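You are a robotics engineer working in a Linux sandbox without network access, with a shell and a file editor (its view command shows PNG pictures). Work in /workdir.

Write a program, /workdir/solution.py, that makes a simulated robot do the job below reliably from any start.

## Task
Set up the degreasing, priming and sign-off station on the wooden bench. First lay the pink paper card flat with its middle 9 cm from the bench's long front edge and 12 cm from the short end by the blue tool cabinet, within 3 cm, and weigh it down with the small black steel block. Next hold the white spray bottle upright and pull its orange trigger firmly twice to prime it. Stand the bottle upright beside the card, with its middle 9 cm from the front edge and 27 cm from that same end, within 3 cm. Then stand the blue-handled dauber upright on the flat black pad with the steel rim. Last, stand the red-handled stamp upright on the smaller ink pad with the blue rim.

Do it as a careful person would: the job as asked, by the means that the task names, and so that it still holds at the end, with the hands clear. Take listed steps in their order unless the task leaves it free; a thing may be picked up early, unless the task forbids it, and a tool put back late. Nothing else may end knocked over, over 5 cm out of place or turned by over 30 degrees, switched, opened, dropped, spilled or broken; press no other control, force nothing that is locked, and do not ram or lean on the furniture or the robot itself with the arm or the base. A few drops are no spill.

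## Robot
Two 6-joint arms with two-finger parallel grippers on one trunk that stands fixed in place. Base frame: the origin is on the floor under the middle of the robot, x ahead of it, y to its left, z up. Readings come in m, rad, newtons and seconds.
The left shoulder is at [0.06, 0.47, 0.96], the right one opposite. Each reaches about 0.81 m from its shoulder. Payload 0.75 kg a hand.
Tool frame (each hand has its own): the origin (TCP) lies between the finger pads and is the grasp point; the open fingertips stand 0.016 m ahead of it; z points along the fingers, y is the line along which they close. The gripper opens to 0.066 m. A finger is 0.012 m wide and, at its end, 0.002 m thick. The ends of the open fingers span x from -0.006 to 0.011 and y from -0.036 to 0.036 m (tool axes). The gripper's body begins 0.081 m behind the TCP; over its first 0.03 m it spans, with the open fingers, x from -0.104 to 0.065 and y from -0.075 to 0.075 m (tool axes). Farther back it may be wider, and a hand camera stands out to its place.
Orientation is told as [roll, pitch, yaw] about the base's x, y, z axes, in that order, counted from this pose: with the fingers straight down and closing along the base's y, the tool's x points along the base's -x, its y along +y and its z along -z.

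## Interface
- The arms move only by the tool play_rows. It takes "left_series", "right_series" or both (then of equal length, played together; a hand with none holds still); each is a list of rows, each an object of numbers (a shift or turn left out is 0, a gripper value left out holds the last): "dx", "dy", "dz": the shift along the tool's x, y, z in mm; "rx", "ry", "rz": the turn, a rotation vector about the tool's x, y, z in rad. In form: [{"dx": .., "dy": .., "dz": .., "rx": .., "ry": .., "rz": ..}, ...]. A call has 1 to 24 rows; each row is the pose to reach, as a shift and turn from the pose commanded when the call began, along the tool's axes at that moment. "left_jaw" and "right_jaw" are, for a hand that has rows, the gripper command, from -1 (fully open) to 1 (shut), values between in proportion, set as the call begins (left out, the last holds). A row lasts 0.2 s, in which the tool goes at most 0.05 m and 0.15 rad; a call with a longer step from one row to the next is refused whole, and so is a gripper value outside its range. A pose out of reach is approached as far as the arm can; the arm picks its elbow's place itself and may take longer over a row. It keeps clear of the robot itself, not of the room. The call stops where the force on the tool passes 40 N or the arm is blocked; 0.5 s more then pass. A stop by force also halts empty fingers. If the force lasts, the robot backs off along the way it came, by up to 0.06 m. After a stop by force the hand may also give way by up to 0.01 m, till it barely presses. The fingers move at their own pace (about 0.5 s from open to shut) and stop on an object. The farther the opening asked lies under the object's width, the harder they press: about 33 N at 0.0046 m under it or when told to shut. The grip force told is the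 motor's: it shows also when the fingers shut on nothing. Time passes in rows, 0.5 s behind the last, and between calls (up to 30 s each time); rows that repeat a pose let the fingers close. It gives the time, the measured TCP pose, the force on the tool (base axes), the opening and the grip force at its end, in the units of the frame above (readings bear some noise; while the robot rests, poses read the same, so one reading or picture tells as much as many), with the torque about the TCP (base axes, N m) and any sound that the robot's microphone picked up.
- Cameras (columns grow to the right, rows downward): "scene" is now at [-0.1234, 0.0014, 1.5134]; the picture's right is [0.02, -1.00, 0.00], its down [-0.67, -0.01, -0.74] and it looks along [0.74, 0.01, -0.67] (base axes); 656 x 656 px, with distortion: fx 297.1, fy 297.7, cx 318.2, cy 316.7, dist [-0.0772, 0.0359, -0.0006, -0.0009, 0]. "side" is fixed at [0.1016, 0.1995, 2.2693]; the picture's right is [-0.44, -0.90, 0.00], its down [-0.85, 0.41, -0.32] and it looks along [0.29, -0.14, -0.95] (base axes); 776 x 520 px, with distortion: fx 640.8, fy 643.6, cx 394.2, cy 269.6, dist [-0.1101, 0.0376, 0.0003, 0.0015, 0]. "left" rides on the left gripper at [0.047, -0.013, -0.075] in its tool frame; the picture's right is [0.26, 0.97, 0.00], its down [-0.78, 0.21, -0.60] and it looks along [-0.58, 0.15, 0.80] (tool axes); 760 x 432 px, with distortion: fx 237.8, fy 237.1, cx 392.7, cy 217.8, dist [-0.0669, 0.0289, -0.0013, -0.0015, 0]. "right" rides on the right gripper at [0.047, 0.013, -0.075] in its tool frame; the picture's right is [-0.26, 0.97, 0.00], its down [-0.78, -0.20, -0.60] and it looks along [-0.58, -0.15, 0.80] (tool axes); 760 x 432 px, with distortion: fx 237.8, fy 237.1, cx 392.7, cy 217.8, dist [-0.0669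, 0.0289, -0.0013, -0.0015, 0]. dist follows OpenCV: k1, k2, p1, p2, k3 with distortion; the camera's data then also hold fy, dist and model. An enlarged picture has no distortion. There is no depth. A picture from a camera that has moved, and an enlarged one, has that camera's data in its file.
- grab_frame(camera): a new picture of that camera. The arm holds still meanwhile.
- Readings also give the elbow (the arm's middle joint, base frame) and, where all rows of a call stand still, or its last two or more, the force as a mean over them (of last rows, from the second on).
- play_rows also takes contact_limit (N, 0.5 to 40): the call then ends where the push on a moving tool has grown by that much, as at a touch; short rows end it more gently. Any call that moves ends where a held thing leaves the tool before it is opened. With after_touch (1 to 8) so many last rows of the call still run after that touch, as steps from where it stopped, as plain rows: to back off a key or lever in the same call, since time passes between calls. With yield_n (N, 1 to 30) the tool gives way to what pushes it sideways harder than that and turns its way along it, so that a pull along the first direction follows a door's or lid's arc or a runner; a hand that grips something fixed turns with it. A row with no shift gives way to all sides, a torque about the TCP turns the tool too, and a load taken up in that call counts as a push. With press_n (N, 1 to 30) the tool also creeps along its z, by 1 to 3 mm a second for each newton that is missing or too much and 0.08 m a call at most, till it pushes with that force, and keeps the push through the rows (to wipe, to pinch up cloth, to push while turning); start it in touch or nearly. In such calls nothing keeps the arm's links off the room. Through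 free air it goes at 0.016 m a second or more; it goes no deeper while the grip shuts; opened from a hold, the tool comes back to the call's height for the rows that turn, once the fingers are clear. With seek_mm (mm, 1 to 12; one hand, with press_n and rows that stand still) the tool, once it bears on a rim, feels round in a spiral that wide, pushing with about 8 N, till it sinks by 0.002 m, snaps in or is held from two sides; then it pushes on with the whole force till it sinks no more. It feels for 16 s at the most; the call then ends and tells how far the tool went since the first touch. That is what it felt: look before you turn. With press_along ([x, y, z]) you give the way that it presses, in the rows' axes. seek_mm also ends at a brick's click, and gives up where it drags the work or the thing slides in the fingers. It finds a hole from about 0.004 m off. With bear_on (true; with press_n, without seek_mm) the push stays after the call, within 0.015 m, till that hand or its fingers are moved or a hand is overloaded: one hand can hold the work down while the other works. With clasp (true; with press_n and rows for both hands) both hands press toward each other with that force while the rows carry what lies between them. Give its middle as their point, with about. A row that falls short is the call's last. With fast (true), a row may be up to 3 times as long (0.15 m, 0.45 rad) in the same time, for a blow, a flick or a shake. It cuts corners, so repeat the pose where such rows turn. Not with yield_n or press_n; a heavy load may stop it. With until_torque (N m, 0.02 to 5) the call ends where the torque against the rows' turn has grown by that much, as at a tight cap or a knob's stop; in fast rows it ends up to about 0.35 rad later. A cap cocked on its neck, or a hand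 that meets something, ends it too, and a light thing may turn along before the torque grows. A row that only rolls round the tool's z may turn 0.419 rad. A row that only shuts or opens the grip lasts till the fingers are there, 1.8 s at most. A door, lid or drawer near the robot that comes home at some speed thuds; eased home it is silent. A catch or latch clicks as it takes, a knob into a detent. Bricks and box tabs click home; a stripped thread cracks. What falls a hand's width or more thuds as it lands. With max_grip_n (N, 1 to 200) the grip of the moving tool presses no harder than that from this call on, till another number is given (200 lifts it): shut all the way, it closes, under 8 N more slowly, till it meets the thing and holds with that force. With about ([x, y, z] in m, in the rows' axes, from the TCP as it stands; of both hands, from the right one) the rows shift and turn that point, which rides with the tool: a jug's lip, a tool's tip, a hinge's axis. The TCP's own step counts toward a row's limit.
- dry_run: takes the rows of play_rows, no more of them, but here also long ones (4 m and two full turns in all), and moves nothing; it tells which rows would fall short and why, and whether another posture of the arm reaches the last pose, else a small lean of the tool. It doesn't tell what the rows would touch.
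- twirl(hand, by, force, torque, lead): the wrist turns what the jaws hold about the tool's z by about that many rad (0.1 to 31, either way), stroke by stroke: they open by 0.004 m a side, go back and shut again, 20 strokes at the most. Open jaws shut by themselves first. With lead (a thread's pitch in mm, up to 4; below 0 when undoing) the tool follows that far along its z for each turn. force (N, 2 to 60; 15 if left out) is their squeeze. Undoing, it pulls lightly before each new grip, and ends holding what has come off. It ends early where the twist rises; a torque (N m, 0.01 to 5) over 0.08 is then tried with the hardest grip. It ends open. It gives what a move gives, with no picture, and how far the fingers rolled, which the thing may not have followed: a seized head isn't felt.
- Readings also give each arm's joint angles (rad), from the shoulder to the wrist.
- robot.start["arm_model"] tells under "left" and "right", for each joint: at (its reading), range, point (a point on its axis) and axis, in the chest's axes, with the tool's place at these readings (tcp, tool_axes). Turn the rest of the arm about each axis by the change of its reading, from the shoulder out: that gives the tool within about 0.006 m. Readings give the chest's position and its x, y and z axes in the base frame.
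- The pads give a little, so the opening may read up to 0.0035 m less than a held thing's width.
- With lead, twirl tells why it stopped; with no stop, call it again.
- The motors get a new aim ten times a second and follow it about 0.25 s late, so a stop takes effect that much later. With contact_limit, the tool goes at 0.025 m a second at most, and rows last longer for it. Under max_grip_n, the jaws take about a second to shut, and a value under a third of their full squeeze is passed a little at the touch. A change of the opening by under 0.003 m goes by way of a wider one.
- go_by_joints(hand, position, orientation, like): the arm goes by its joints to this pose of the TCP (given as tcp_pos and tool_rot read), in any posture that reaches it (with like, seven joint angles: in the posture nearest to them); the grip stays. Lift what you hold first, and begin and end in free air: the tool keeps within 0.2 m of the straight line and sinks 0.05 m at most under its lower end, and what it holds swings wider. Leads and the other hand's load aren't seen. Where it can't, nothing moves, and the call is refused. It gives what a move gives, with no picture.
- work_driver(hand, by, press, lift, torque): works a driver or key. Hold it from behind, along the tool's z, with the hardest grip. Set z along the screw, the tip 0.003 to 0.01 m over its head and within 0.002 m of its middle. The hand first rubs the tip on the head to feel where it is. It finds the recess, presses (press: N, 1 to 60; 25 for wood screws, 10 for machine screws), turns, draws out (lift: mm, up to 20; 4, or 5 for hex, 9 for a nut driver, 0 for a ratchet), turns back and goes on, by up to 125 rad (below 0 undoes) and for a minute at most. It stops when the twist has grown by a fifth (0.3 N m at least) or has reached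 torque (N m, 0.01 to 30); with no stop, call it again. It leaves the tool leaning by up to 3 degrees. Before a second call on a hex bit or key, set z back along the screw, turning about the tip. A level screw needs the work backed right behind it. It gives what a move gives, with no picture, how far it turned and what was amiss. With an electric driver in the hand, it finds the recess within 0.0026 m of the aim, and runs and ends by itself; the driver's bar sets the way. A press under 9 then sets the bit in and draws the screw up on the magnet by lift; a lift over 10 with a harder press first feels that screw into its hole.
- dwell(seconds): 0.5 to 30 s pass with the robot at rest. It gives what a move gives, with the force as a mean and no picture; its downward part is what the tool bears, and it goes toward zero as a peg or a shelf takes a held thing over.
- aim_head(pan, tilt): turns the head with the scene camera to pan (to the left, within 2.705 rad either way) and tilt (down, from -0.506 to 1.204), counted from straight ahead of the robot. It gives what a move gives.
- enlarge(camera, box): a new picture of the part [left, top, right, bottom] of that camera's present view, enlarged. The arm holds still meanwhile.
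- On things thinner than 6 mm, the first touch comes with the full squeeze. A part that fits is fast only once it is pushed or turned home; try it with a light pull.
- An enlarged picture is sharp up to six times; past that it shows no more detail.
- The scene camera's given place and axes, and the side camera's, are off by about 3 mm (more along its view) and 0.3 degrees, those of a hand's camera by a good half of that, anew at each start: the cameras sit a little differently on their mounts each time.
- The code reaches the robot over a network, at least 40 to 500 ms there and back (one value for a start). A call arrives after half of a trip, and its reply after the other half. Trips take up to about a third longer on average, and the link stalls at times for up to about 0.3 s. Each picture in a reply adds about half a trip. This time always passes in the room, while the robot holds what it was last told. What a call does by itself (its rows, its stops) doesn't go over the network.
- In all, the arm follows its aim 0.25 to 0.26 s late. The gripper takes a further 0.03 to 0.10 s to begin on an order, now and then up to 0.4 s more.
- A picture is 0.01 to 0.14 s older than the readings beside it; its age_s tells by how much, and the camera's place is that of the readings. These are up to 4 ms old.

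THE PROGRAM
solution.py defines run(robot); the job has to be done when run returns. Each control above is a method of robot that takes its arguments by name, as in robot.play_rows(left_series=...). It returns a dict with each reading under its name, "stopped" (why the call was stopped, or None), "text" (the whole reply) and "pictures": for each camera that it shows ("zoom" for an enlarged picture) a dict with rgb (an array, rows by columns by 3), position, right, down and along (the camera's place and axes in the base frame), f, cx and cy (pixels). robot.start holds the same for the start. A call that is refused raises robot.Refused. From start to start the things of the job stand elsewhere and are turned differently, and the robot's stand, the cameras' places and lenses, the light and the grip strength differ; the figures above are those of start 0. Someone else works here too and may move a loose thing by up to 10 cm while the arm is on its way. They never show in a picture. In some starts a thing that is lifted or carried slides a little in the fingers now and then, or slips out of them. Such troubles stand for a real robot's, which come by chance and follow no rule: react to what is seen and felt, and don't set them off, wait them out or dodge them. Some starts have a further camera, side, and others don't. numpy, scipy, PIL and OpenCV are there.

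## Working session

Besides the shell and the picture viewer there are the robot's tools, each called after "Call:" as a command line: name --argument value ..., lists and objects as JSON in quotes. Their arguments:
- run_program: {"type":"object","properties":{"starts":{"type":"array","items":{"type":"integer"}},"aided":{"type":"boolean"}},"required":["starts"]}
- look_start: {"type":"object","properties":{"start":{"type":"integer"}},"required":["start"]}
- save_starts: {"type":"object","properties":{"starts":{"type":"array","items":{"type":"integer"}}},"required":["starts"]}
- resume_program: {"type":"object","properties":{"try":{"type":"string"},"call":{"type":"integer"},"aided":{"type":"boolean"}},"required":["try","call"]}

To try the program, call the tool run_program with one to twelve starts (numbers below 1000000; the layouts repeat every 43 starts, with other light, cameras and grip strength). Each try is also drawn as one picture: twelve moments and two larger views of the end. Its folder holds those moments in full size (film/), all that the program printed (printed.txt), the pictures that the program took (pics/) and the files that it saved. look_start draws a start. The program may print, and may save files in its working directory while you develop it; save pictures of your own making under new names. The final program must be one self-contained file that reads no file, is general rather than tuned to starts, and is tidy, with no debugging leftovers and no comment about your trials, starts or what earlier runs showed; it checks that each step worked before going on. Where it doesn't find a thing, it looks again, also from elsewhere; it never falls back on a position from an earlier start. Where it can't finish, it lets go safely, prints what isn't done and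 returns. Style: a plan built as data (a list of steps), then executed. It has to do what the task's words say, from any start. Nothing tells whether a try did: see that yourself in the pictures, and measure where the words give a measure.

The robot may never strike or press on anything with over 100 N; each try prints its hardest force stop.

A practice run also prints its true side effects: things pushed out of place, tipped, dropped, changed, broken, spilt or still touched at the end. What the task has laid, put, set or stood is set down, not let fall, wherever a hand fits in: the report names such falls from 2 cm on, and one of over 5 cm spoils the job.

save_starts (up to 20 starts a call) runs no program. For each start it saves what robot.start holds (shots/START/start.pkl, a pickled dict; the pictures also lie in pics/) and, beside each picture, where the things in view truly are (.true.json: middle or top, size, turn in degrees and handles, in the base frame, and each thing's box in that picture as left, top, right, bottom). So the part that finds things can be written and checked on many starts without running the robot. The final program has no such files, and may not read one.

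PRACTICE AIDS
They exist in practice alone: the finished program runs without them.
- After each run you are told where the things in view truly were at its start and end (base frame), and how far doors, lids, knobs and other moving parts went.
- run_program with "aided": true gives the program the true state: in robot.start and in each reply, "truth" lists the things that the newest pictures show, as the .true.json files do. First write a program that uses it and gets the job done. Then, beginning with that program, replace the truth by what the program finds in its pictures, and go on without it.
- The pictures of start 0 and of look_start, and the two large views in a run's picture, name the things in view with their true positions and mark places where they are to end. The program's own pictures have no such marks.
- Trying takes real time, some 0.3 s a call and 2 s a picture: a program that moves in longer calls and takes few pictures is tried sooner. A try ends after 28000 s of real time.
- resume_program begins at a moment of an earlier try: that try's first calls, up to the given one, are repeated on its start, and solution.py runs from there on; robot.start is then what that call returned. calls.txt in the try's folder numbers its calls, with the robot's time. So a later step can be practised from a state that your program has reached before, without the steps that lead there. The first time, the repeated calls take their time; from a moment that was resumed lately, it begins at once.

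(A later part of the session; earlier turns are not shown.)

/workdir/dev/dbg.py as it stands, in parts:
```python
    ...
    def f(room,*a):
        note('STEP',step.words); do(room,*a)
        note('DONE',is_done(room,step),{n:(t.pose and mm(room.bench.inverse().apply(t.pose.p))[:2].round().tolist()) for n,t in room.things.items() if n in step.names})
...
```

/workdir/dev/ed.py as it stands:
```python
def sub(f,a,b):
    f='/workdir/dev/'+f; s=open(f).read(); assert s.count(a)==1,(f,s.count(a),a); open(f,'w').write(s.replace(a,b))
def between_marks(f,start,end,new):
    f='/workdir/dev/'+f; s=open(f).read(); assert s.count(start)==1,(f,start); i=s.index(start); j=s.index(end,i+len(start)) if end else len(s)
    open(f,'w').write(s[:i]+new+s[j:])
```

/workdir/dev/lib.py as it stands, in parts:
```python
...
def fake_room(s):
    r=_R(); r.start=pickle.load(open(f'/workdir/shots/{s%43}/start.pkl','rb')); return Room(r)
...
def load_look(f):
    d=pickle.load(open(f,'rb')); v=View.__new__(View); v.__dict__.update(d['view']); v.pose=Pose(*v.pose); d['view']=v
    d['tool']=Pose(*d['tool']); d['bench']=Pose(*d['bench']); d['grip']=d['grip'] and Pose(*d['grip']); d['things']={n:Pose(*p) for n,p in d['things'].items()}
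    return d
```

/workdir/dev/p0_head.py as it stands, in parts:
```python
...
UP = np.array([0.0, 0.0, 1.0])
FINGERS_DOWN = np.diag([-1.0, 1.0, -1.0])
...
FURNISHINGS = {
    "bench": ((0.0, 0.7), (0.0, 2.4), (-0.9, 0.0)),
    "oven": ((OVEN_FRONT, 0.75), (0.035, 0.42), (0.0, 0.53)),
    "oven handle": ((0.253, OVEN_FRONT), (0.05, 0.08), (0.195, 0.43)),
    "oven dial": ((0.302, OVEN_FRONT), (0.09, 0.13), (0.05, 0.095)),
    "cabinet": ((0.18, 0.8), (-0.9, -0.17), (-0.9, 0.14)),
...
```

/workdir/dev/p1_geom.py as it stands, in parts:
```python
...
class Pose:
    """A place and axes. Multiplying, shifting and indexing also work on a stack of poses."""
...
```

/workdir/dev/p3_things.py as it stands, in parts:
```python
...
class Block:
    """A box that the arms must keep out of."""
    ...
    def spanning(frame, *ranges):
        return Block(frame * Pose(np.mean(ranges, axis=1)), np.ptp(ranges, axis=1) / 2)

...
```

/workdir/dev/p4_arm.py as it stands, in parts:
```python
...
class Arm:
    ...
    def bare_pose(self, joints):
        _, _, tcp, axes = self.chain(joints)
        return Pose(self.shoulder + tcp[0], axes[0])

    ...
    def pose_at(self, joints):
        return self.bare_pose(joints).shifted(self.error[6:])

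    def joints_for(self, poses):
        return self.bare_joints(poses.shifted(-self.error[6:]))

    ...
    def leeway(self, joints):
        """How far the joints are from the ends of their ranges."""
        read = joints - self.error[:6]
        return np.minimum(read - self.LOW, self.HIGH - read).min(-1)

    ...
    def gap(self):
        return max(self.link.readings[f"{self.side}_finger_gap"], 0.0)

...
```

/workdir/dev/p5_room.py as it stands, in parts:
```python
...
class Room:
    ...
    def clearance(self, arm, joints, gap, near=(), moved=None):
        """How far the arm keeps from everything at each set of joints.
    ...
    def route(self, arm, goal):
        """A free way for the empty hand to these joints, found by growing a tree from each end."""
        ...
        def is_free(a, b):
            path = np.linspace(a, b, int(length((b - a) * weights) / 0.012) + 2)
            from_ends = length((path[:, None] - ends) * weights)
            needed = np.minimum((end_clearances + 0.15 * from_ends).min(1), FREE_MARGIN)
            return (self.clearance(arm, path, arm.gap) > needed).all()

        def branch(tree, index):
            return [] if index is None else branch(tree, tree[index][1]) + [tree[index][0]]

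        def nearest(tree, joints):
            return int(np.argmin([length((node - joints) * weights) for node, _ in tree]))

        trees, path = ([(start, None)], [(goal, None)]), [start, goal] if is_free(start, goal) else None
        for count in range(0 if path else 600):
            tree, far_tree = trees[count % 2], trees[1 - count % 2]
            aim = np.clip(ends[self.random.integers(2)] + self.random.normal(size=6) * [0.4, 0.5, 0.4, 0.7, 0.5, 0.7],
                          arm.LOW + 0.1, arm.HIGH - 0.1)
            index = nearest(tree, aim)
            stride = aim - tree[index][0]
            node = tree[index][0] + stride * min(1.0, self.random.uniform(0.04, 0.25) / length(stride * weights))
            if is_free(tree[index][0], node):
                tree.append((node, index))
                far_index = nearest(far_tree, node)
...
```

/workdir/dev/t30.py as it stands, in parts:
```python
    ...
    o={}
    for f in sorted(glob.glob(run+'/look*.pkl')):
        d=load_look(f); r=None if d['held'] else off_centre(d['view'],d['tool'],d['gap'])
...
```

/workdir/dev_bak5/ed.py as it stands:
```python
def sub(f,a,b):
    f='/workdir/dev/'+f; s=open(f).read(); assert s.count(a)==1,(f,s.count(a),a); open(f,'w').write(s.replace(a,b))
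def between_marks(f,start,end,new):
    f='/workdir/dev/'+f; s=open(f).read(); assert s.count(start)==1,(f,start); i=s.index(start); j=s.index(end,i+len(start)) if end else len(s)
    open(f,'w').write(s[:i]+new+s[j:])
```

```bash
cd /workdir; ls runs/029_start146; cat runs/029_start146/printed.txt; grep -n "STEP hold" runs/029_start146/trace.txt; awk '/STEP hold/{f=1} f' runs/029_start146/trace.txt | cut -c1-220 | head -120
```

```text
calls.txt
film
film.png
look011.pkl
look013.pkl
look015.pkl
look017.pkl
look021.pkl
look023.pkl
look026.pkl
look030.pkl
look032.pkl
look034.pkl
look038.pkl
look040.pkl
look042.pkl
look047.pkl
look053.pkl
look055.pkl
look059.pkl
look061.pkl
look068.pkl
look070.pkl
look095.pkl
look099.pkl
look101.pkl
look115.pkl
look117.pkl
look119.pkl
look123.pkl
look125.pkl
look127.pkl
look129.pkl
look134.pkl
look138.pkl
look140.pkl
look142.pkl
look146.pkl
look148.pkl
look150.pkl
look152.pkl
look157.pkl
pics
printed.txt
solution.py
trace.txt
Setback: no free way was found for the right arm.
Setback: no free way was found for the right arm.
All steps are done.
84:[47] STEP hold the bottle upright and pull its trigger twice
[47] STEP hold the bottle upright and pull its trigger twice
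[47] choose bottle left head -87 tilt 90 top True turn -10 goal [ 89.7 278.    0. ] lift 24.0 1.4
[48] play r 15  t 84.8 F [13.7, 6.2, 3.7] gap 0.0474 0.1  
[49] play r 14  t 88.4 F [8.7, -2.1, 8.1] gap 0.0474 0.0  
[49]    at [ 275.8 -535.4  245.3] miss [-1.3 -3.7 -0.4] [0.6 0.4 0.3] dq [-36.   6.  -4.  20.   8. -36.] lead [ 41. -14.  -0. -32.   8.  45.]
[50] play l 1 {'left_jaw': -0.67} t 89.5 F [2.2, -1.5, 3.8] gap 0.0551 0.1  
[52] play l 15  t 93.6 F [1.1, 0.9, 6.0] gap 0.0551 0.0  
[52]    at [415.4 418.2 205.4] miss [ 0.6 -4.4 -4.5] [-0.2  1.8 -1.7] dq [ 16.  24. -15. -13.  18.  16.] lead [  6.   4.   5.   0. -14.   8.]
[53] look left  fix [ 6.7  6.8 -1.9] [-0.2  1.4  0.7] err [-4.  8. -2. -6. -2. 20.  5.  4.  1.] cam -12.7 1.9
[54] play l 6  t 97.7 F [-12.9, -0.2, -0.5] gap 0.0551 0.1  
[54]    at [449.5 277.6 193.5] miss [-2.6 -0.8  1.5] [ 0.1 -0.1  0.1] dq [  2. -11.  10.   1.  -4.   0.] lead [ 10.  15. -21.  -1.  -3.   8.]
[55] look left  fix [ 0.2 -0.5 -0.3] [ 0.   0.1 -0.1] err [-4. 10. -4. -6. -2. 22.  5.  4.  1.] cam -11.4 0.8
[56]   hand bottle seen (0.8, 0.67) moved [ 0.7 -0. ] 0 true [6.6 9.8]
[57] play l 4  t 101.0 F [-13.3, 2.5, -0.1] gap 0.0551 0.1  
[57]    at [451.4 236.5 191.3] miss [ 1.4 -2.2  0.3] [-0.   0.  -0.4] dq [  5.   8. -12.  -1.   2.   5.] lead [  5.   7.  -8.  -0. -12.  -6.]
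[59] look left  fix [0.1 0.5 0.1] [ 0.2 -0.   0. ] err [-4.  8. -2. -9. -3. 21.  6.  4.  2.] cam -11.4 0.9
[59]   hand bottle seen (0.79, 0.64) moved [ 1.7 -0.1] -4 true [7.1 9.7]
[60] play l 3  t 104.1 F [-14.4, 3.3, -0.6] gap 0.0551 0.1  
[60]    at [453.2 206.8 190.7] miss [ 0.2  1.2 -0.3] [-0.1  0.1  0.2] dq [-3. -1.  4.  2.  1. -1.] lead [  7.   8. -12.  -2. -13.   4.]
[61] look left  fix [ 0.  -0.  -0.2] [ 0. -0.  0.] err [-4.  9. -2. -9. -3. 21.  6.  4.  2.] cam -11.4 0.5
[61]   hand bottle seen (0.77, 0.55) moved [0. 0.] -5 true [7.1 9.7]
[62] play l 2  t 106.0 F [-13.9, 1.5, -1.0] gap 0.0551 0.1  
[62]    at [453.1 183.9 190.1] miss [-0.4 -0.8 -0.9] [ 0.6 -0.   0.2] dq [ 2. -4.  2. -7. -9.  3.] lead [  5.  11. -14.  -5.   4.   1.]
[63] play l 1 {'left_jaw': 1.0} t 107.5 F [-5.1, 2.3, 1.4] gap 0.0285 28.6  
[64] play l 6  t 109.5 F [-15.0, 3.5, -3.5] gap 0.0285 28.3  
[64]    at [465.9 180.3 211.5] miss [ 1.9 -0.3 -2.2] [ 0.2 -0.4  0.2] dq [-0.  6. -4. -3. -4. -8.] lead [  4. -16. -12.  21.  -1.   6.]
[65] play l 7  t 111.6 F [-16.4, 9.1, -8.8] gap 0.0287 27.7  
[65]    at [430.8  89.3 219.2] miss [-2.1  2.   5.5] [-0.4 -0.1  0. ] dq [ -2. -14.   7.   5.   3.   2.] lead [  6.  -2. -18.  17.  -4.   4.]
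[66] play r 1 {'right_jaw': -1.0} t 113.1 F [0.4, -1.7, 1.0] gap 0.0656 0.0  
[67] play r 20  t 117.9 F [-12.0, -10.9, -3.0] gap 0.0656 0.0  
[67]    at [394.6 -32.8 241.2] miss [-18.3  14.9  -2.3] [-1.2  0.7  3.2] dq [ 40.   6. -17. -45.   9.  46.] lead [  9.  10.  -8.  11. -13.  -4.]
[68] look right  fix [ 0.4  0.1 -0.2] [-0.   0.6 -0. ] err [  2.   4.  -5.  -0. -22.  15.   6.   4.   2.] cam 12.9 0.7
[69] play r 3  t 120.2 F [-10.8, -11.2, -1.9] gap 0.0656 0.1  
[69]    at [416.1 -12.8 240.9] miss [-1.3  0.4  0.8] [ 0.4  0.  -0.3] dq [  4.  -4.   8.  16.  -5. -12.] lead [  5.  15. -16.  -5.  -8.  -0.]
[70] look right  fix [-2.1 -0.1  0.9] [-0.1 -0.7  0.3] err [  2.   0.  -6.  -6. -20.   9.   5.   4.   2.] cam 12.9 0.9
[70]   trigger moved [-1.4  0.2 -6.5] z 23.0 [(1, None, [0.922, 1.194]), (None, -0.0, None)]
[71] play r 1 {'right_jaw': 0.88} t 122.6 F [-10.0, -8.5, -3.1] gap 0.0042 0.1  
[72] play r 2  t 123.7 F [-14.6, -9.5, -4.2] gap 0.0042 0.0  
[72]    at [424.8   0.7 230.8] miss [-0.6 -0.4 -1.4] [-0.3  0.3 -0.1] dq [ 1. -3.  5. -5. -3.  7.] lead [ -3.  16. -18. -10.   5.   4.]
[73]   trigger moved [-1.   0.  -0.5] z 22.5 [(1, None, [0.922, 1.194]), (None, -0.0, None)]
[74] play r 2  t 125.2 F [-12.6, -13.2, -3.1] gap 0.0042 0.1  
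[74]    at [425.6  13.4 230. ] miss [ 0.7 -0.7 -0.5] [0.3 0.3 0. ] dq [-2.  2.  2.  9.  5. -4.] lead [  6.  14. -20.  -9.  -8.   7.]
[75]   trigger moved [ 0.4 -0.  -0.5] z 22.0 [(1, None, [0.921, 1.194]), (None, -0.0, None)]
[76] play r 4  t 127.0 F [-16.6, -35.8, -4.1] gap 0.0044 0.7  {'heard': 'click'}
[76]    at [448.2  53.3 224.8] miss [ 20.8 -15.5   3. ] [-0.2 -0.9 -2.2] dq [-41.  -4.  -5. -15.   0.   2.] lead [ 46.  18. -14.  -5.  -8.   6.]
[77] play r 6  t 128.9 F [15.6, 13.7, 0.1] gap 0.0039 0.0  
[77]    at [423.5   2.5 235.8] miss [-0.5  1.3  4.5] [ 0.  -0.7  0.3] dq [  2.  -1. -14. -11.   1.   6.] lead [ -2. -31.  10.   2.  -1.  -8.]
[78] play r 2  t 130.0 F [4.0, 4.3, 4.6] gap 0.0039 0.0  
[78]    at [424.5  -0.6 232.8] miss [-0.5 -2.1  0.9] [ 0.1 -0.2  0. ] dq [-3. -6.  8.  3.  4. -6.] lead [  1.   3.   2. -11.  -5.   7.]
[79]   trigger moved [0. 0. 0.] z 22.4 [(1, None, [0.922, 1.194]), (None, -0.0, None)]
[80] play r 2  t 131.4 F [-13.4, -12.8, -3.1] gap 0.0039 0.0  
[80]    at [427.4  15.9 224.3] miss [ 1.7  1.5 -6.4] [-0.5  0.3  0.1] dq [-0. 13. -5. -6.  1.  2.] lead [  7.   8.  -9.  -4. -14.   5.]
[81] play r 2  t 132.5 F [14.7, 10.3, -1.1] gap 0.0039 0.0  
[81]    at [424.9  14.3 235.4] miss [-0.7 -0.2  4.7] [ 0.5 -0.2 -0.4] dq [ 2. -8.  3. 10. -7. -5.] lead [  5. -30.   5.  -5.  -7.   0.]
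[82] play r 2  t 133.6 F [-15.0, -10.0, -3.7] gap 0.0039 0.2  
[82]    at [426.   14.9 226.6] miss [ 0.4  0.5 -4.1] [-0.5  0.4  0.2] dq [ -0.   6.  -2. -10.   2.   9.] lead [ -1.  10. -10.  -5.  -0.   0.]
[83] play r 2  t 134.6 F [16.2, 12.6, 0.6] gap 0.0039 0.1  
[83]    at [427.3  14.1 230.6] miss [ 1.7 -0.4 -0.1] [ 0.2 -0.1 -0.3] dq [-2.  2.  0.  8. -2. -9.] lead [  3. -27.   0.  -4.  -7.   1.]
[84]   trigger moved [ 0.9 -0.  -1. ] z 21.4 [(1, None, [0.921, 1.193]), (None, -0.0, None)]
[85] play r 4  t 137.0 F [5.3, -0.4, 1.8] gap 0.0044 0.4 stopped in row 4 (right hand): the force on the tool passed its limit at 40 N (the readings are from after the stop); the commanded pose is now the measured one {'
[85]    at [454.   50.7 223.4] miss [ 25.1 -18.4   2.1] [-0.4 -0.7 -2.5] dq [-49.  -2.  -8. -19.   2.   8.] lead [ 0. -0.  0. -0.  0.  0.]
[86] play r 6  t 139.0 F [15.0, 13.7, -0.2] gap 0.0041 0.1  
[86]    at [418.    3.6 240.6] miss [-7.1  2.1  9.7] [ 0.8 -0.7  0.7] dq [ 10. -15.  -0.   6.   4.  -5.] lead [ -9. -23.   6. -10.  -2.   5.]
[87] play r 4  t 140.5 F [-15.6, -9.7, -2.8] gap 0.0041 0.1  
[87]    at [448.5 -14.1 222.1] miss [ 0.5 -0.1 -6.1] [-0.6  0.6 -0.1] dq [-0.  5.  6. -5. -2.  4.] lead [ -8.  18. -16. -15.  -1.  11.]
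[88] play r 21  t 145.4 F [9.3, -2.0, 8.0] gap 0.0041 0.0  
[88]    at [ 275.2 -536.9  244.6] miss [-1.8 -5.  -1.7] [ 1.4 -0.3 -0.3] dq [-59.  -0.   6.  39.  -2. -44.] lead [ 51.  -5.  -6. -54.   1.  46.]
[88] DONE True {'bottle': [107.0, 301.0]}
[88] STEP stand the bottle beside the card
[89] play l 6  t 147.4 F [2.8, 0.4, 10.9] gap 0.0283 27.7  
[89]    at [451.5 112.  196. ] miss [-1.1  3.6  4.3] [-0.8  0.5  0.4] dq [ -6. -13.  15.  14.   6.   2.] lead [ 56.  15.   1.  10.  -4. -11.]
[90] play l 1 {'left_jaw': -0.36} t 149.3 F [-4.1, 1.7, -1.3] gap 0.0451 0.1  
[91] play l 6  t 151.2 F [16.1, -6.2, -4.2] gap 0.0451 0.1  
[91]    at [452.7 157.9 190.3] miss [-2.5  0.9 -5.7] [0.2 0.3 0. ] dq [ -0.  -1.  20.   0.  -0. -14.] lead [ 50. -36.  -5.  14.   3.   5.]
[92]   head bottle seen (0.94, 0.71) moved [-3.5  6.8] 5 true [6.7 8.6]
[92] choose bottle left head -85 tilt 90 top True turn 0 goal [ 90. 270.   0.] lift 24.0 1.1
[93] play l 1 {'left_jaw': -0.67} t 153.6 F [10.0, -4.1, -5.0] gap 0.0553 0.0  
[94] play l 3  t 155.1 F [15.6, -3.5, -3.3] gap 0.0553 0.1  
[94]    at [435.7 239.5 193.9] miss [3.3 0.4 2.9] [-0.4  0.  -0. ] dq [ -2.   7. -16.   3.   5.   9.] lead [ 55. -35.   9.  24.  -3.  -6.]
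[95] look left  fix [-0.6  0.2  0.1] [ 0.1 -0.  -0. ] err [ -4.   8.  -1. -11.  -4.  20.   5.   4.   2.] cam -11.4 1.0
[96]   hand bottle seen (0.83, 0.63) moved [0.5 0. ] -4 true [7.7 8.6]
[97] play l 6  t 158.9 F [-13.3, 5.1, -0.3] gap 0.0553 0.2  
[97]    at [442.4 173.8 189.9] miss [-1.4  0.1 -1.1] [0.3 0.2 0.4] dq [ 2. -7. 11.  1. -9. -1.] lead [ 59.   7. -18.  23.  -2.   4.]
[99] look left  fix [ 0.7 -0.3  0.4] [-0.  -0.1 -0. ] err [ -5.   8.  -3. -12.  -3.  20.   6.   4.   2.] cam -11.4 0.8
[99]   hand bottle seen (0.81, 0.61) moved [ 0.5 -0. ] -5 true [7.3 9. ]
[100] play l 3  t 161.7 F [-13.6, 6.2, -0.7] gap 0.0553 0.1  
[100]    at [445.2 140.4 189.4] miss [-0.1 -0.6 -1.6] [-0.1  0.2 -0. ] dq [ 1.  4.  2.  3.  1. -2.] lead [ 58.   3. -20.  14.  -3.   7.]
[101] look left  fix [-0.6 -0.   0. ] [ 0.1  0.  -0.1] err [ -4.   8.  -3. -13.  -3.  20.   6.   4.   2.] cam -11.4 0.5
[101]   hand bottle seen (0.79, 0.52) moved [0. 0.] 3 true [7.3 9. ]
[102] play l 2  t 163.7 F [16.7, -6.0, -3.3] gap 0.0553 0.0  
[102]    at [442.6 120.6 192.8] miss [-1.6  0.7  1.8] [ 0.1 -0.1 -0.2] dq [-1. -6.  1. -7.  2.  6.] lead [ 59. -32.  -5.  27.  -5.  -8.]
[103] play l 2  t 164.9 F [-7.3, 5.1, 2.7] gap 0.0553 0.1  
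[103]    at [444.8 120.1 191.1] miss [0.5 0.1 0.1] [-0.3 -0.3  0.3] dq [  0.   0.   3.   8.  -1. -11.] lead [ 59.   7. -14.  19.  -4.   3.]
[104] play l 1 {'left_jaw': 1.0} t 166.0 F [-7.3, 4.2, 2.6] gap 0.029 28.0  
[105] play l 6  t 167.9 F [-12.0, 6.5, -10.9] gap 0.0289 27.8  
[105]    at [456.2 113.3 212.8] miss [-0.  -2.3 -1.3] [ 0.3  0.3 -0.4] dq [  4.   7. -10.  -9.   1.  10.] lead [ 55. -19. -24.  38.   3.  -4.]
[106] play l 3  t 169.3 F [-10.8, 7.4, -9.2] gap 0.0289 28.0  
[106]    at [452.   69.9 215.1] miss [ 0.1 -0.1  1. ] [-0.2 -0.2  0. ] dq [ 0.  0. -1.  5.  2. -6.] lead [ 55. -19. -24.  43.   1.  -7.]
[107] play l 7  t 171.4 F [2.6, -4.1, 9.5] gap 0.0292 28.7  
[107]    at [451.6  69.8 190.1] miss [-1.1  0.7  4.9] [-0.9 -0.1  0.2] dq [ 1. -8.  6. 16.  5. -7.] lead [55.  9.  0. 10. -2. -0.]
[108] play l 1 {'left_jaw': -0.36} t 173.4 F [-1.9, 0.7, -0.1] gap 0.0452 0.0  
[109] play l 6  t 175.2 F [15.4, -8.1, -3.4] gap 0.0452 0.0  
[109]    at [447.  116.3 189.5] miss [-0.1  1.7  0.1] [ 0.1 -0.3 -0. ] dq [-4. -3.  2. -5.  2. -3.] lead [ 53. -38.   4.  20.  -0.  -4.]
[110] DONE True {'bottle': [108.0, 258.0]}
[110] STEP stand the dauber on the primer pad
[110] choose dauber left head 86 tilt 30 top True turn -35 goal [112.5 499.6  19. ] lift 26.0 1.4
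[111] play r 2  t 178.2 F [-7.3, 1.0, -8.0] gap 0.0041 0.0  
[111]    at [ 282.2 -531.3  245.7] miss [ 5.3  0.6 -0.6] [ 0.1 -0.3 -0.1] dq [  8.  12.  -4.   1. -12.  10.] lead [ 51.  15. -25. -46.   0.  46.]
[112] play l 1 {'left_jaw': -0.52} t 179.1 F [16.1, -6.6, -3.9] gap 0.05 0.0  
[113] play l 16  t 183.5 F [-0.5, -0.2, -9.0] gap 0.05 0.0  
[114] play l 15  t 187.2 F [1.4, 1.5, -9.0] gap 0.05 0.0  
[114]    at [366.  391.1 165.4] miss [-1.3 -2.5 -0.7] [-0.4 -0.  -0.4] dq [ 6. -4.  4.  6. -5.  1.] lead [ 52. -24. -18.   2.   5.  -4.]
[115] look left  fix [-2.1  0.7 -0.4] [ 0.1  0.1 -0. ] err [ -4.   6.  -2. -14.   0.  18.   4.   4.   1.] cam -11.4 2.1
[115]   hand dauber seen (0.93, 1.0) moved [-1.6 -1.4] -2 true [6.4 7.6]
[116] play l 6  t 191.6 F [10.3, -7.1, 3.9] gap 0.05 0.1  
[116]    at [368.4 427.2 111.2] miss [1.4 2.1 2.2] [ 0.2 -0.   0.2] dq [-6.  1. -7. -4.  6. -6.] lead [ 52. -24.   5.   6.  -8.   1.]
[117] look left  fix [-0.   0.1 -1. ] [-0.2  0.1  0.2] err [ -5.   6.  -1. -11.  -0.  20.   5.   4.   1.] cam -11.7 1.5
[117]   hand dauber seen (0.94, 1.0) moved [0. 0.] 5 true [6.4 7.6]
[118] play l 3  t 194.9 F [1.3, -1.8, 6.7] gap 0.05 0.1  
[118]    at [368.5 440.7  81.1] miss [-1.6 -0.8  0.7] [-0.3 -0.3 -0. ] dq [ 3. -9.  6.  2. -3.  4.] lead [48.  9. -1. 14. -5.  6.]
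```

```bash
cd /workdir; awk '/STEP hold/{f=1} f' runs/029_start146/trace.txt | cut -c1-220 | tail -n +121 | tail -70; grep -c "40 N" runs/02[5-9]_start*/trace.txt
```

```text
[126]    at [426.6 351.2 106.3] miss [-0.2 -0.2 -1.2] [ 0.2  0.1 -0.2] dq [ 2.  2.  2. -2. -0. -1.] lead [ 56.   6. -23.   8.  -2.  -1.]
[127] look left  fix [-0.   0.4  0.2] [ 0.  -0.   0.2] err [ -5.   6.  -2. -11.   0.  19.   5.   4.   1.] cam -12.0 1.4
[127]   slid 0.0 z 44.0 true (41.0, 1, array([6.7, 7.3]))
[128] play l 3  t 210.7 F [-11.2, 9.2, -3.4] gap 0.0201 28.2  
[128]    at [451.3 302.8 106.5] miss [-1.1 -0.7 -1. ] [-0.1 -0.1  0.1] dq [ 3. -1.  4.  0. -2.  7.] lead [ 53.   7. -28.   8.   0.  -8.]
[129] look left  fix [-0.2 -0.3 -0.2] [-0.   0.  -0.1] err [ -5.   6.  -2. -10.  -1.  18.   5.   5.   1.] cam -12.0 1.2
[129]   slid 0.0 z 43.8 true (41.0, 0, array([6.9, 7.5]))
[130] play l 2  t 213.4 F [0.4, -2.3, 5.8] gap 0.0201 28.3  
[130]    at [453.5 303.6  96. ] miss [1.  0.1 0.5] [-0.  -0.1  0.2] dq [-1.  2. -4. -1.  1.  1.] lead [48.  5. -8.  9. -1. -0.]
[131] play l 6  t 215.3 F [5.3, -6.9, 20.8] gap 0.0202 28.1  
[131]    at [453.7 304.1  83.4] miss [1.3 0.5 6.9] [ 0.3 -0.6 -0.5] dq [  1.  -8.  -8. -10.   9. -10.] lead [ 53.  14.   1.  19. -10.  10.]
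[132] play l 1 {'left_jaw': -0.21} t 217.2 F [1.9, -1.4, -0.1] gap 0.0402 0.1  
[133] play l 6  t 219.2 F [1.4, 0.9, -9.3] gap 0.0402 0.3  
[133]    at [437.8 286.6 120.7] miss [-1.1 -0.2 -1.9] [-0.4  0.7 -0.2] dq [-3. -0.  2. 12. -2. -9.] lead [ 58. -28. -26.   7.   9.  -0.]
[134] look left  fix [-0.5  0.5  0.7] [-0.  -0.1  0. ] err [ -4.   6.  -3. -11.   0.  19.   4.   5.   1.] cam -12.0 1.6
[134]   hand dauber seen (1.0, 0.61) moved [0.5 0. ] 2 true [8.6 6.5]
[134] DONE True {'dauber': [115.0, 500.0], 'primer pad': [112.0, 500.0]}
[134] STEP stand the stamp on the ink pad
[134] choose stamp right head 44 tilt 66 top True turn 33 goal [231.5 240.9  13. ] lift 26.0 1.1
[135] play l 22  t 228.0 F [9.7, 1.6, 7.8] gap 0.0402 0.0  
[135]    at [277.1 540.9 253.5] miss [0.7 0.3 7.6] [ 0.4 -0.7 -0.2] dq [  1.   1. -25.  -2.   9.  -3.] lead [ 50. -20.  15.   8.   0.  12.]
[136] play r 1 {'right_jaw': -0.64} t 229.3 F [-3.2, 2.1, -4.7] gap 0.0536 0.1  
[137] play r 22  t 234.9 F [-11.3, -7.9, 1.3] gap 0.0536 0.0  
[137]    at [ 544.1 -173.1   92.1] miss [-18.2  27.    3.7] [1.3 0.6 3.7] dq [ 49.  -8.   5. -18.  24.  33.] lead [ -4.  19. -21. -17. -21.  12.]
[138] look right  fix [ 1.9  0.  -1.3] [-0.1  0.3 -0.4] err [  4.   2.  -5.  -4. -28.  13.   6.   4.   2.] cam 12.9 1.1
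[138]   hand stamp seen (0.85, 0.66) moved [-0.1  2.1] 4 true [12.4  7.6]
[139] play r 3  t 237.8 F [-14.8, -3.6, 1.9] gap 0.0536 0.0  
[139]    at [ 568.9 -196.3   83.8] miss [ 0.2  0.3 -2.2] [-0.2  0.2 -0.4] dq [  4.   2.   1.   4. -10.  -1.] lead [-14.  17. -22. -32.  -3.  12.]
[140] look right  fix [ 0.1 -0.2  0.1] [0.1 0.2 0. ] err [  4.   3.  -5.  -4. -26.  15.   7.   4.   3.] cam 12.9 0.9
[140]   hand stamp seen (0.87, 1.0) moved [-0.9 -0.9] -2 true [11.5  6.7]
[141] play r 3  t 240.4 F [-13.1, -7.4, 2.5] gap 0.0536 0.1  
[141]    at [ 587.9 -174.4   74.1] miss [0.7 0.  1.4] [-0.2 -0.4  0.3] dq [-1. -0. -4. -4.  3. -4.] lead [ -6.  17. -18. -18. -13.   7.]
[142] look right  fix [0.4 0.1 0.4] [-0.  -0.1  0.1] err [  4.   2.  -6.  -4. -25.  14.   7.   4.   3.] cam 12.9 0.9
[142]   hand stamp seen (0.87, 1.0) moved [0. 0.] 0 true [11.5  6.7]
[143] play r 2  t 242.8 F [-14.6, -8.1, 1.9] gap 0.0536 0.0  
[143]    at [ 600.1 -160.2   63.7] miss [-0.3  0.3 -0.4] [-0.1  0.1  0.1] dq [ 0.  0. -1. -8. -0.  8.] lead [ -7.  17. -17. -20. -13.   8.]
[144] play r 1 {'right_jaw': 1.0} t 243.9 F [-13.2, -5.2, 2.3] gap 0.0253 27.9  
[145] play r 4  t 245.4 F [0.4, -2.1, -8.3] gap 0.0253 28.1  
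[145]    at [ 599.7 -158.9  105.2] miss [-1.3  0.4  2.2] [ 0.2 -0.2  0.2] dq [-0. -5.  3.  6.  5. -6.] lead [-10. -26. -18. -36. -11.  23.]
[146] look right  fix [-0.4  0.  -0.3] [-0.1 -0.1  0.2] err [  4.   3.  -5.  -6. -22.  12.   7.   3.   3.] cam 12.9 0.7
[146]   slid 0.0 z 40.9 true (41.0, 2, array([11.7,  5.5]))
[147] play r 4  t 248.0 F [-16.0, -8.4, 0.2] gap 0.0253 27.8  
[147]    at [586.9 -97.  100. ] miss [ 3.2 -1.2 -3. ] [-0.2  0.3 -0.3] dq [ -4.  10. -10. -13.  -1.  15.] lead [ -6.  10.  -8. -23.  -2.   8.]
[148] look right  fix [ 0.   0.4 -0. ] [0.  0.1 0.1] err [  4.   3.  -5.  -7. -21.  13.   8.   4.   3.] cam 12.9 1.0
[148]   slid 0.0 z 35.9 true (36.0, 1, array([10.5,  5.7]))
[149] play r 4  t 251.1 F [-18.0, -12.6, -0.8] gap 0.0253 27.7  
[149]    at [573.5 -22.  102.8] miss [-0.1  0.1 -0.2] [-0.3 -0.2 -0.3] dq [ 3. -2.  3. -6. -9.  4.] lead [ -9.  12. -11. -17.   7.   4.]
[150] look right  fix [ 0.1 -0.3  0.3] [ 0.3  0.1 -0. ] err [  4.   3.  -5.  -1. -20.  11.   8.   3.   3.] cam 12.9 0.9
[150]   slid 0.0 z 39.1 true (38.0, 2, array([10.5,  5.4]))
[151] play r 4  t 253.9 F [-25.3, -17.2, -2.3] gap 0.0253 28.1  
[151]    at [573.9  45.2 101.5] miss [-0.2 -0.6 -1.5] [-0.2 -0.1 -0.3] dq [  1.  -7.  16.   1. -11.  -6.] lead [-10.  19. -28. -18.  18.  10.]
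[152] look right  fix [0.4 0.2 0.9] [-0.2 -0.1  0.1] err [  3.   0.  -3.  -5. -17.  11.   8.   4.   3.] cam 12.9 1.1
[152]   slid 0.0 z 38.4 true (38.0, 2, array([10.9,  4.7]))
[153] play r 2  t 256.6 F [4.8, 3.3, 6.0] gap 0.0253 28.3  
[153]    at [574.3  45.6  93.2] miss [ 0.2 -0.1  2.2] [-0.  -0.2  0.5] dq [ -2.   5. -16.  -6.  13.   3.] lead [-14.  15.   4.  -2.  -4.  -2.]
[154] play r 6  t 258.6 F [0.0, -1.8, 6.8] gap 0.0252 28.3  
[154]    at [574.3  46.7  78.6] miss [0.3 0.9 6.6] [0.7 0.1 0.2] dq [ -1.   1. -17.   3.  11.   9.] lead [ -7.  14.  21.  -5. -14. -12.]
[155] play r 1 {'right_jaw': -0.33} t 260.1 F [6.9, 3.8, 0.7] gap 0.0442 0.0  
[156] play r 6  t 262.0 F [23.9, 16.7, -2.5] gap 0.0442 0.1  
[156]    at [566.8   7.5  97.8] miss [1.6 1.  1.6] [ 0.3  0.1 -0.3] dq [  0.   4. -10.   2.  -2.   7.] lead [-14. -36.  14.  -4.   6.  -9.]
[157] look right  fix [ 0.   0.2 -0.8] [-0.   0.  -0.1] err [  3.   1.  -3.  -4. -20.  11.   8.   4.   3.] cam 12.9 1.1
[157]   hand stamp seen (0.91, 0.47) moved [0.3 1.2] -3 true [10.   8.3]
[157] DONE True {'stamp': [232.0, 244.0], 'ink pad': [232.0, 241.0]}
[157] TROUBLE no free way was found for the right arm
[157] TROUBLE no free way was found for the right arm
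[158] play r 16  t 293.1 F [17.0, 4.3, 0.7] gap 0.0442 0.1  
[159] play r 15  t 297.0 F [8.8, -2.6, 8.7] gap 0.0442 0.0  
[159]    at [ 278.7 -540.6  247. ] miss [-1.4 -9.  -0.5] [ 0.4 -0.2 -0.9] dq [-58.   4.  -0.  20.  -4. -38.] lead [ 52.  -8.  -3. -48.  -0.  43.]
[163]   head dauber seen (0.89, 0.59) moved [4.1 3.4] -25 true [12.7 10. ]
[163]   head dauber seen (0.9, 0.59) moved [2.  0.3] 0 true [14.8 10.3]
runs/025_start121/trace.txt:0
runs/025_start122/trace.txt:0
runs/025_start123/trace.txt:0
runs/025_start124/trace.txt:0
runs/025_start126/trace.txt:0
runs/025_start128/trace.txt:0
runs/025_start130/trace.txt:0
runs/025_start131/trace.txt:0
runs/025_start132/trace.txt:0
runs/025_start133/trace.txt:0
runs/025_start135/trace.txt:0
runs/025_start81/trace.txt:0
runs/026_start124/trace.txt:0
runs/026_start125/trace.txt:0
runs/026_start127/trace.txt:0
runs/026_start129/trace.txt:0
runs/026_start134/trace.txt:0
runs/026_start136/trace.txt:0
runs/026_start137/trace.txt:0
runs/026_start138/trace.txt:0
runs/026_start139/trace.txt:0
runs/026_start140/trace.txt:0
runs/026_start141/trace.txt:0
runs/026_start142/trace.txt:0
runs/029_start124/trace.txt:0
runs/029_start127/trace.txt:0
runs/029_start143/trace.txt:0
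runs/029_start144/trace.txt:0
runs/029_start145/trace.txt:0
runs/029_start146/trace.txt:1
runs/029_start147/trace.txt:0
runs/029_start34/trace.txt:0
```

View /workdir/runs/029_start146/film.png

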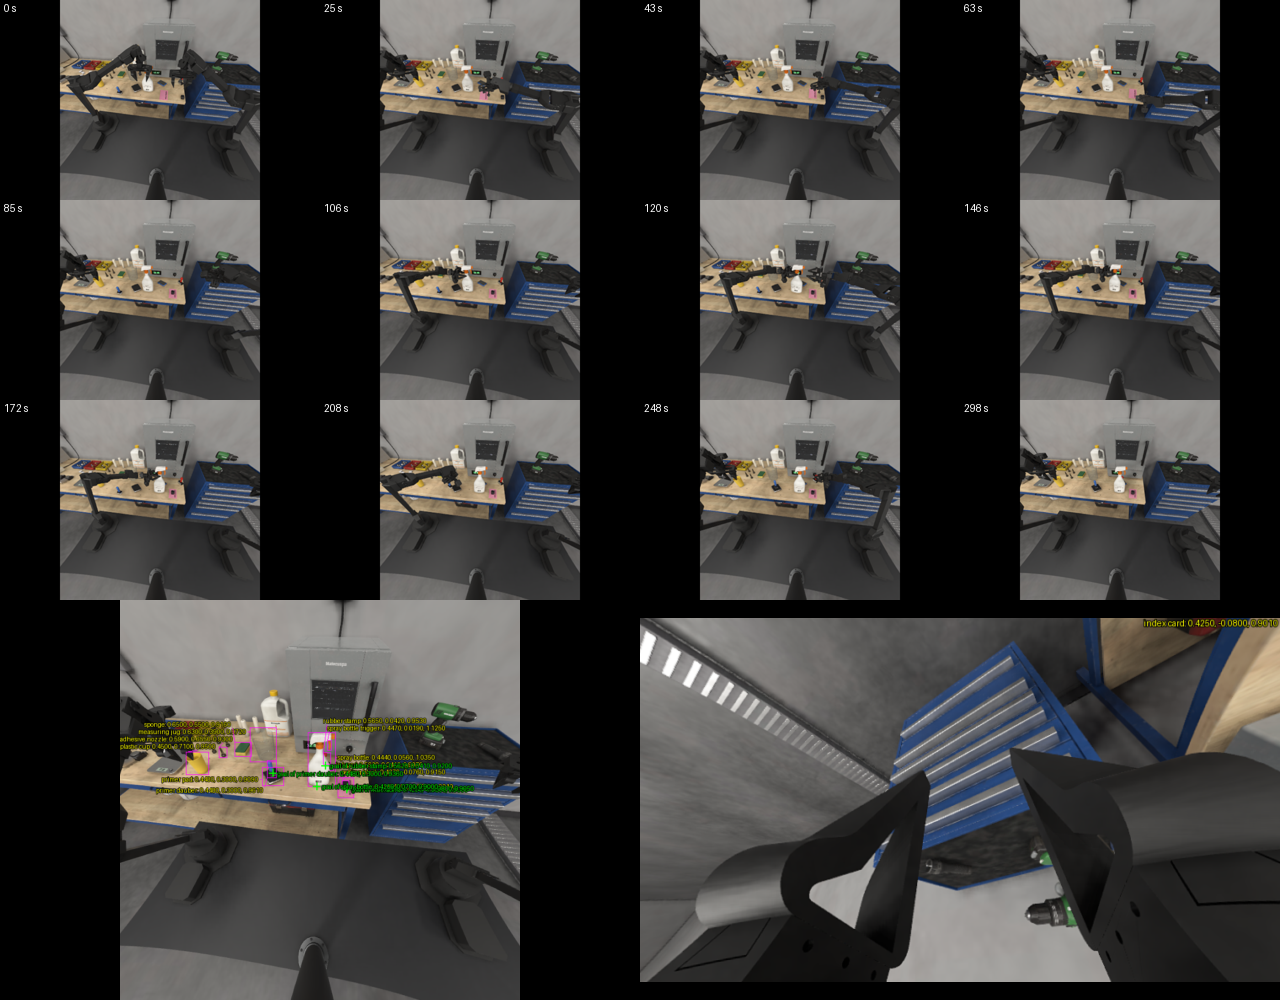

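```bash
cd /workdir; cat dev/lib.py | head -60; cat dev/t7.py | head -70; for d in runs/02[5-9]_start*; do echo -n "$d  "; grep -h "DONE" $d/trace.txt | grep -oE "'(card|bottle)': \[[0-9., -]+\]" | tr '\n' ' '; echo; done
```

```text
import glob,pickle,json,sys,time
for _f in sorted(glob.glob('/workdir/dev/p[0-9]_*.py')): exec(compile(open(_f).read(),_f,'exec'))
np.set_printoptions(suppress=True,linewidth=200,legacy="1.25")
def read_pose(r,h): return Pose(np.array(r[h+'_tcp_pos']),Rotation.from_euler('xyz',r[h+'_tool_rot']).as_matrix()@FINGERS_DOWN)

def load_pic(path):
    j=json.load(open(path+'.json')); j['rgb']=cv2.imread(path+'.png')[...,::-1].copy(); return View(j)
class _R: pass
def fake_room(s):
    r=_R(); r.start=pickle.load(open(f'/workdir/shots/{s%43}/start.pkl','rb')); return Room(r)
def overlay(v,th,pose,bench,size=220,others=()):
    s=Silhouette(v,th,pose,bench,others,slack=0.015)
    im=np.clip(s.colours[...,::-1]*300,0,255).astype(np.uint8).copy(); L=s.labels(pose)
    e=(L!=np.roll(L,1,0))|(L!=np.roll(L,1,1)); im[e]=(0,255,0); im[~s.seen]//=2; im=im[::-1,::-1]
    k=size/max(im.shape); im=cv2.resize(im,None,fx=k,fy=k); o=np.zeros((size,size,3),np.uint8); o[:im.shape[0],:im.shape[1]]=im[:size,:size]
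    return o
def load_look(f):
    d=pickle.load(open(f,'rb')); v=View.__new__(View); v.__dict__.update(d['view']); v.pose=Pose(*v.pose); d['view']=v
    d['tool']=Pose(*d['tool']); d['bench']=Pose(*d['bench']); d['grip']=d['grip'] and Pose(*d['grip']); d['things']={n:Pose(*p) for n,p in d['things'].items()}
    return d
# offline planning test on true layouts
exec(open('/workdir/dev/lib.py').read())
NM={'index card':'card','setting block':'block','spray bottle':'bottle','primer dauber':'dauber','rubber stamp':'stamp','ink pad':'ink pad','primer pad':'primer pad'}
def true_room(s):
    room=fake_room(s); tr={}
    for f in glob.glob(f'/workdir/shots/{s}/pics/*.true.json'):
        j=json.load(open(f))
        for t in (j if isinstance(j,list) else j['things']): tr[t['name']]=t
    top=tr['fitting bench top']; c=top.get('top') or top.get('centre')
    room.bench=upright([c[0]-0.35,c[1]-1.2,0.9],0)
    room.fixed+=[(n,Block.spanning(room.bench,*r)) for n,r in FURNISHINGS.items()]
    for k,n in NM.items():
        t=tr[k]; yaw=np.radians(t['yaw']); p=np.r_[t['centre'][:2],0.9]
        if n=='bottle': yaw-=np.pi; p[1]+=0.0025
        room.things[n].pose=room.things[n].first_seen=upright(p,yaw)
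    for arm in room.arms.values():
        P=arm.bare_pose(arm.REST)
        room.link.readings={**room.link.readings,arm.side+'_tcp_pos':P.p,arm.side+'_tool_rot':Rotation.from_matrix(P.R@FINGERS_DOWN).as_euler('xyz')}
    return room
def say(room,thing,m):
    z=(thing.pose*m.grip).R; g=room.bench.inverse().apply(m.goal.p)*1000
    lift=(m.way.p[-1,2]-m.goal.p[2])*1000; path=path_along(room,thing,m,m.way)
    out.append(f"{thing.name[:4]} {m.arm.side[0]} h{np.degrees(np.arctan2(z[1,2],z[0,2])):.0f} t{np.degrees(np.arccos(min(1,-z[2,2]))):.0f}{'T' if z[2,0]>0 else 'b'} ({g[0]:.0f},{g[1]:.0f})"+(f" L{lift:.0f}" if lift>27 else '')+(f" n{len(m.way.p)}" if len(m.way.p)>45 else ''))
class Planned(Exception): pass
def shift(room,thing,m):
    say(room,thing,m); thing.home=thing.home or thing.pose; thing.pose=m.goal
def carry(room,thing,m,**k):
    shift(room,thing,m); raise Planned
def drag(room,thing,m): shift(room,thing,m)
if __name__=='__main__':
  for s in map(int,sys.argv[1:]) if len(sys.argv)>1 else range(43):
    room=true_room(s); out=[]; t0=time.time()
    for step in PLAN:
        things=[room.things[n] for n in step.names]
        try:
            for _ in range(3):
                if is_done(room,step): break
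                try: step.do(room,*things,*step.details)
                except Planned: room.pulls=2*(step.do is prime or room.pulls>0)
            else: out.append('NOT DONE '+step.names[0])
        except Trouble as e: out.append('TROUBLE '+str(e))
        if step.do is put_back and things[0].foot().spacing(room.things['card'].foot())<0.003: out.append(f"overlap {things[0].foot().spacing(room.things['card'].foot())*1000:.0f}")
        room.finished.append(things[0])
    print(s,f'{time.time()-t0:.0f}s',' | '.join(out),flush=True)
runs/025_start121  'card': [87.0, 120.0] 'card': [87.0, 120.0] 'bottle': [88.0, 280.0] 'bottle': [91.0, 269.0] 
runs/025_start122  'card': [72.0, 118.0] 'card': [72.0, 118.0] 'bottle': [92.0, 282.0] 'bottle': [93.0, 267.0] 
runs/025_start123  'card': [91.0, 119.0] 'card': [91.0, 119.0] 'bottle': [78.0, 288.0] 'bottle': [83.0, 285.0] 
runs/025_start124  
runs/025_start126  'card': [91.0, 136.0] 'card': [91.0, 136.0] 'bottle': [91.0, 278.0] 'bottle': [89.0, 282.0] 
runs/025_start128  'card': [92.0, 113.0] 'card': [92.0, 113.0] 'bottle': [92.0, 282.0] 'bottle': [95.0, 271.0] 
runs/025_start130  'card': [81.0, 119.0] 'card': [81.0, 119.0] 'bottle': [77.0, 288.0] 'bottle': [93.0, 272.0] 
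runs/025_start131  'card': [93.0, 116.0] 'card': [93.0, 116.0] 'bottle': [88.0, 279.0] 'bottle': [87.0, 281.0] 
runs/025_start132  'card': [92.0, 120.0] 'card': [92.0, 120.0] 'bottle': [95.0, 279.0] 'bottle': [92.0, 283.0] 
runs/025_start133  'card': [90.0, 136.0] 'card': [90.0, 136.0] 'bottle': [87.0, 280.0] 'bottle': [88.0, 284.0] 
runs/025_start135  'card': [90.0, 100.0] 'card': [90.0, 100.0] 'bottle': [91.0, 282.0] 'bottle': [85.0, 276.0] 
runs/025_start81  'card': [83.0, 148.0] 'card': [83.0, 124.0] 'card': [83.0, 124.0] 'bottle': [85.0, 290.0] 'bottle': [83.0, 282.0] 
runs/026_start124  'card': [84.0, 124.0] 'card': [84.0, 124.0] 'bottle': [90.0, 280.0] 'bottle': [84.0, 287.0] 
runs/026_start125  'card': [91.0, 121.0] 'card': [91.0, 121.0] 'bottle': [76.0, 289.0] 'bottle': [81.0, 282.0] 
runs/026_start127  
runs/026_start129  'card': [90.0, 120.0] 'card': [90.0, 120.0] 'bottle': [84.0, 279.0] 'bottle': [91.0, 275.0] 
runs/026_start134  'card': [72.0, 120.0] 'card': [72.0, 120.0] 'bottle': [79.0, 289.0] 'bottle': [85.0, 279.0] 
runs/026_start136  'card': [94.0, 118.0] 'card': [94.0, 118.0] 'bottle': [87.0, 280.0] 'bottle': [89.0, 282.0] 
runs/026_start137  'card': [87.0, 119.0] 'card': [87.0, 119.0] 'bottle': [41.0, 370.0] 'bottle': [87.0, 270.0] 
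runs/026_start138  'card': [90.0, 121.0] 'card': [90.0, 121.0] 'bottle': [65.0, 338.0] 'bottle': [88.0, 270.0] 
runs/026_start139  'card': [90.0, 119.0] 'card': [90.0, 119.0] 'bottle': [98.0, 280.0] 'bottle': [106.0, 264.0] 
runs/026_start140  'card': [91.0, 132.0] 'card': [91.0, 132.0] 'bottle': [87.0, 290.0] 'bottle': [87.0, 289.0] 
runs/026_start141  'card': [73.0, 119.0] 'card': [73.0, 119.0] 'bottle': [78.0, 289.0] 'bottle': [98.0, 280.0] 
runs/026_start142  'card': [90.0, 119.0] 'card': [90.0, 119.0] 'bottle': [83.0, 339.0] 'bottle': [89.0, 273.0] 
runs/027_start124  
runs/028_start124  
runs/029_start124  'card': [78.0, 132.0] 'card': [78.0, 132.0] 'bottle': [90.0, 279.0] 'bottle': [88.0, 272.0] 
runs/029_start127  'card': [84.0, 116.0] 'card': [84.0, 116.0] 'bottle': [90.0, 279.0] 'bottle': [87.0, 281.0] 
runs/029_start143  'card': [87.0, 117.0] 'card': [87.0, 117.0] 'bottle': [88.0, 278.0] 'bottle': [88.0, 288.0] 
runs/029_start144  'card': [90.0, 116.0] 'card': [90.0, 116.0] 'bottle': [69.0, 326.0] 'bottle': [98.0, 274.0] 
runs/029_start145  'card': [89.0, 119.0] 'card': [89.0, 119.0] 'bottle': [90.0, 279.0] 'bottle': [90.0, 276.0] 
runs/029_start146  'card': [92.0, 120.0] 'card': [92.0, 120.0] 'bottle': [107.0, 301.0] 'bottle': [108.0, 258.0] 
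runs/029_start147  'card': [92.0, 123.0] 'card': [92.0, 123.0] 'bottle': [92.0, 342.0] 'bottle': [80.0, 279.0] 
runs/029_start34  'card': [94.0, 118.0] 'card': [94.0, 118.0] 'bottle': [95.0, 281.0] 'bottle': [92.0, 279.0] grep: runs/027_start124/trace.txt: No such file or directory
grep: runs/028_start124/trace.txt: No such file or directory
```

```bash
cd /workdir; cp -r dev dev_bak6; cat > dev/t31.py <<'EOF'
# parking from the last look of a run, with several seeds
exec(open('/workdir/dev/lib.py').read())
def state(f):
    d=load_look(f); s=int(f.split('start')[1].split('/')[0]); room=fake_room(s)
    room.bench=d['bench']; room.fixed+=[(n,Block.spanning(room.bench,*r)) for n,r in FURNISHINGS.items()]
    for n,p in d['things'].items(): room.things[n].pose=p
    for arm in room.arms.values():
        P=d['tool'] if arm.side==d['side'] else arm.bare_pose(arm.REST)
        room.link.readings={**room.link.readings,arm.side+'_tcp_pos':P.p,arm.side+'_tool_rot':Rotation.from_matrix(P.R@FINGERS_DOWN).as_euler('xyz'),arm.side+'_finger_gap':d['gap']}
    return room,room.arms[d['side']]
if __name__=='__main__':
  for g in sys.argv[2:]:
    for run in sorted(glob.glob(g)):
        fs=sorted(glob.glob(run+'/look*.pkl'))
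        if not fs: continue
        room,arm=state(fs[-1]); out=[]
        for seed in range(int(sys.argv[1])):
            room.random=np.random.default_rng(seed); t=time.process_time()
            try: p=room.route(arm,arm.REST); out.append(f'{time.process_time()-t:.1f}')
            except Trouble: out.append(f'FAIL{time.process_time()-t:.0f}')
        print(run,round(room.clearance(arm,arm.joints,arm.gap)[0],4),*out,flush=True)
EOF
python3 dev/t31.py 8 runs/029_start146; python3 dev/t31.py 2 'runs/02[569]_start*'
```

```text
runs/029_start146 0.0183 4.0 FAIL7 FAIL5 FAIL5 3.7 FAIL5 FAIL5 2.6
runs/025_start121 0.0204 0.0 0.0
runs/025_start122 0.022 0.3 0.4
runs/025_start123 0.0163 1.2 2.4
runs/025_start124 0.0468 0.0 0.0
runs/025_start126 0.0179 0.5 0.4
runs/025_start128 0.016 0.0 0.0
runs/025_start130 0.0204 0.0 0.0
runs/025_start131 0.0243 1.2 4.8
runs/025_start132 0.0204 0.4 0.4
runs/025_start133 0.0194 0.0 0.0
runs/025_start135 0.0171 0.0 0.0
runs/025_start81 0.0244 0.0 0.0
runs/026_start124 0.0245 0.0 0.0
runs/026_start125 0.0213 0.0 0.0
runs/026_start127 0.0412 0.3 0.3
runs/026_start129 0.0181 0.0 0.0
runs/026_start134 0.0174 0.0 0.0
runs/026_start136 0.0189 0.4 2.1
runs/026_start137 0.0221 0.0 0.0
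runs/026_start138 0.0215 0.0 0.0
runs/026_start139 0.0227 0.0 0.0
runs/026_start140 0.0182 1.0 0.9
runs/026_start141 0.0193 0.0 0.0
runs/026_start142 0.012 3.8 3.1
runs/029_start124 0.0214 0.0 0.0
runs/029_start127 0.0173 0.0 0.0
runs/029_start143 0.021 0.3 0.3
runs/029_start144 0.0194 0.9 3.5
runs/029_start145 0.0228 0.0 0.0
runs/029_start146 0.0183 6.0 FAIL6
runs/029_start147 0.0259 0.0 0.0
runs/029_start34 0.0181 0.4 0.5
```

```bash
cd /workdir; python3 - <<'EOF'
exec(open('/workdir/dev/ed.py').read())
sub('p5_room.py','''        trees, path = ([(start, None)], [(goal, None)]), [start, goal] if is_free(start, goal) else None
        for count in range(0 if path else 600):
''','''        def seedling(root):
            """A tree whose first branch draws the hand straight back, as far as that is free."""
            tree = [(root, None)]
            for node in arm.joints_for(arm.pose_at(root) * Pose(np.arange(-0.02, -0.25, -0.02)[:, None] * UP)):
                if arm.leeway(node) < 0 or np.abs(node - tree[-1][0]).max() > 0.5 or not is_free(tree[-1][0], node):
                    break
                tree.append((node, len(tree) - 1))
            return tree

        trees, path = (seedling(start), seedling(goal)), [start, goal] if is_free(start, goal) else None
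        for count in range(0 if path else 900):
''')
EOF
sed -n '/def __mul__/,+2p' dev/p1_geom.py; python3 dev/t31.py 8 runs/029_start146
```

```text
    def __mul__(self, other):
        return Pose(self.p + (self.R @ other.p[..., None])[..., 0], self.R @ other.R)

runs/029_start146 0.0183 5.9 FAIL14 5.0 FAIL12 FAIL12 FAIL12 FAIL12 4.0
```

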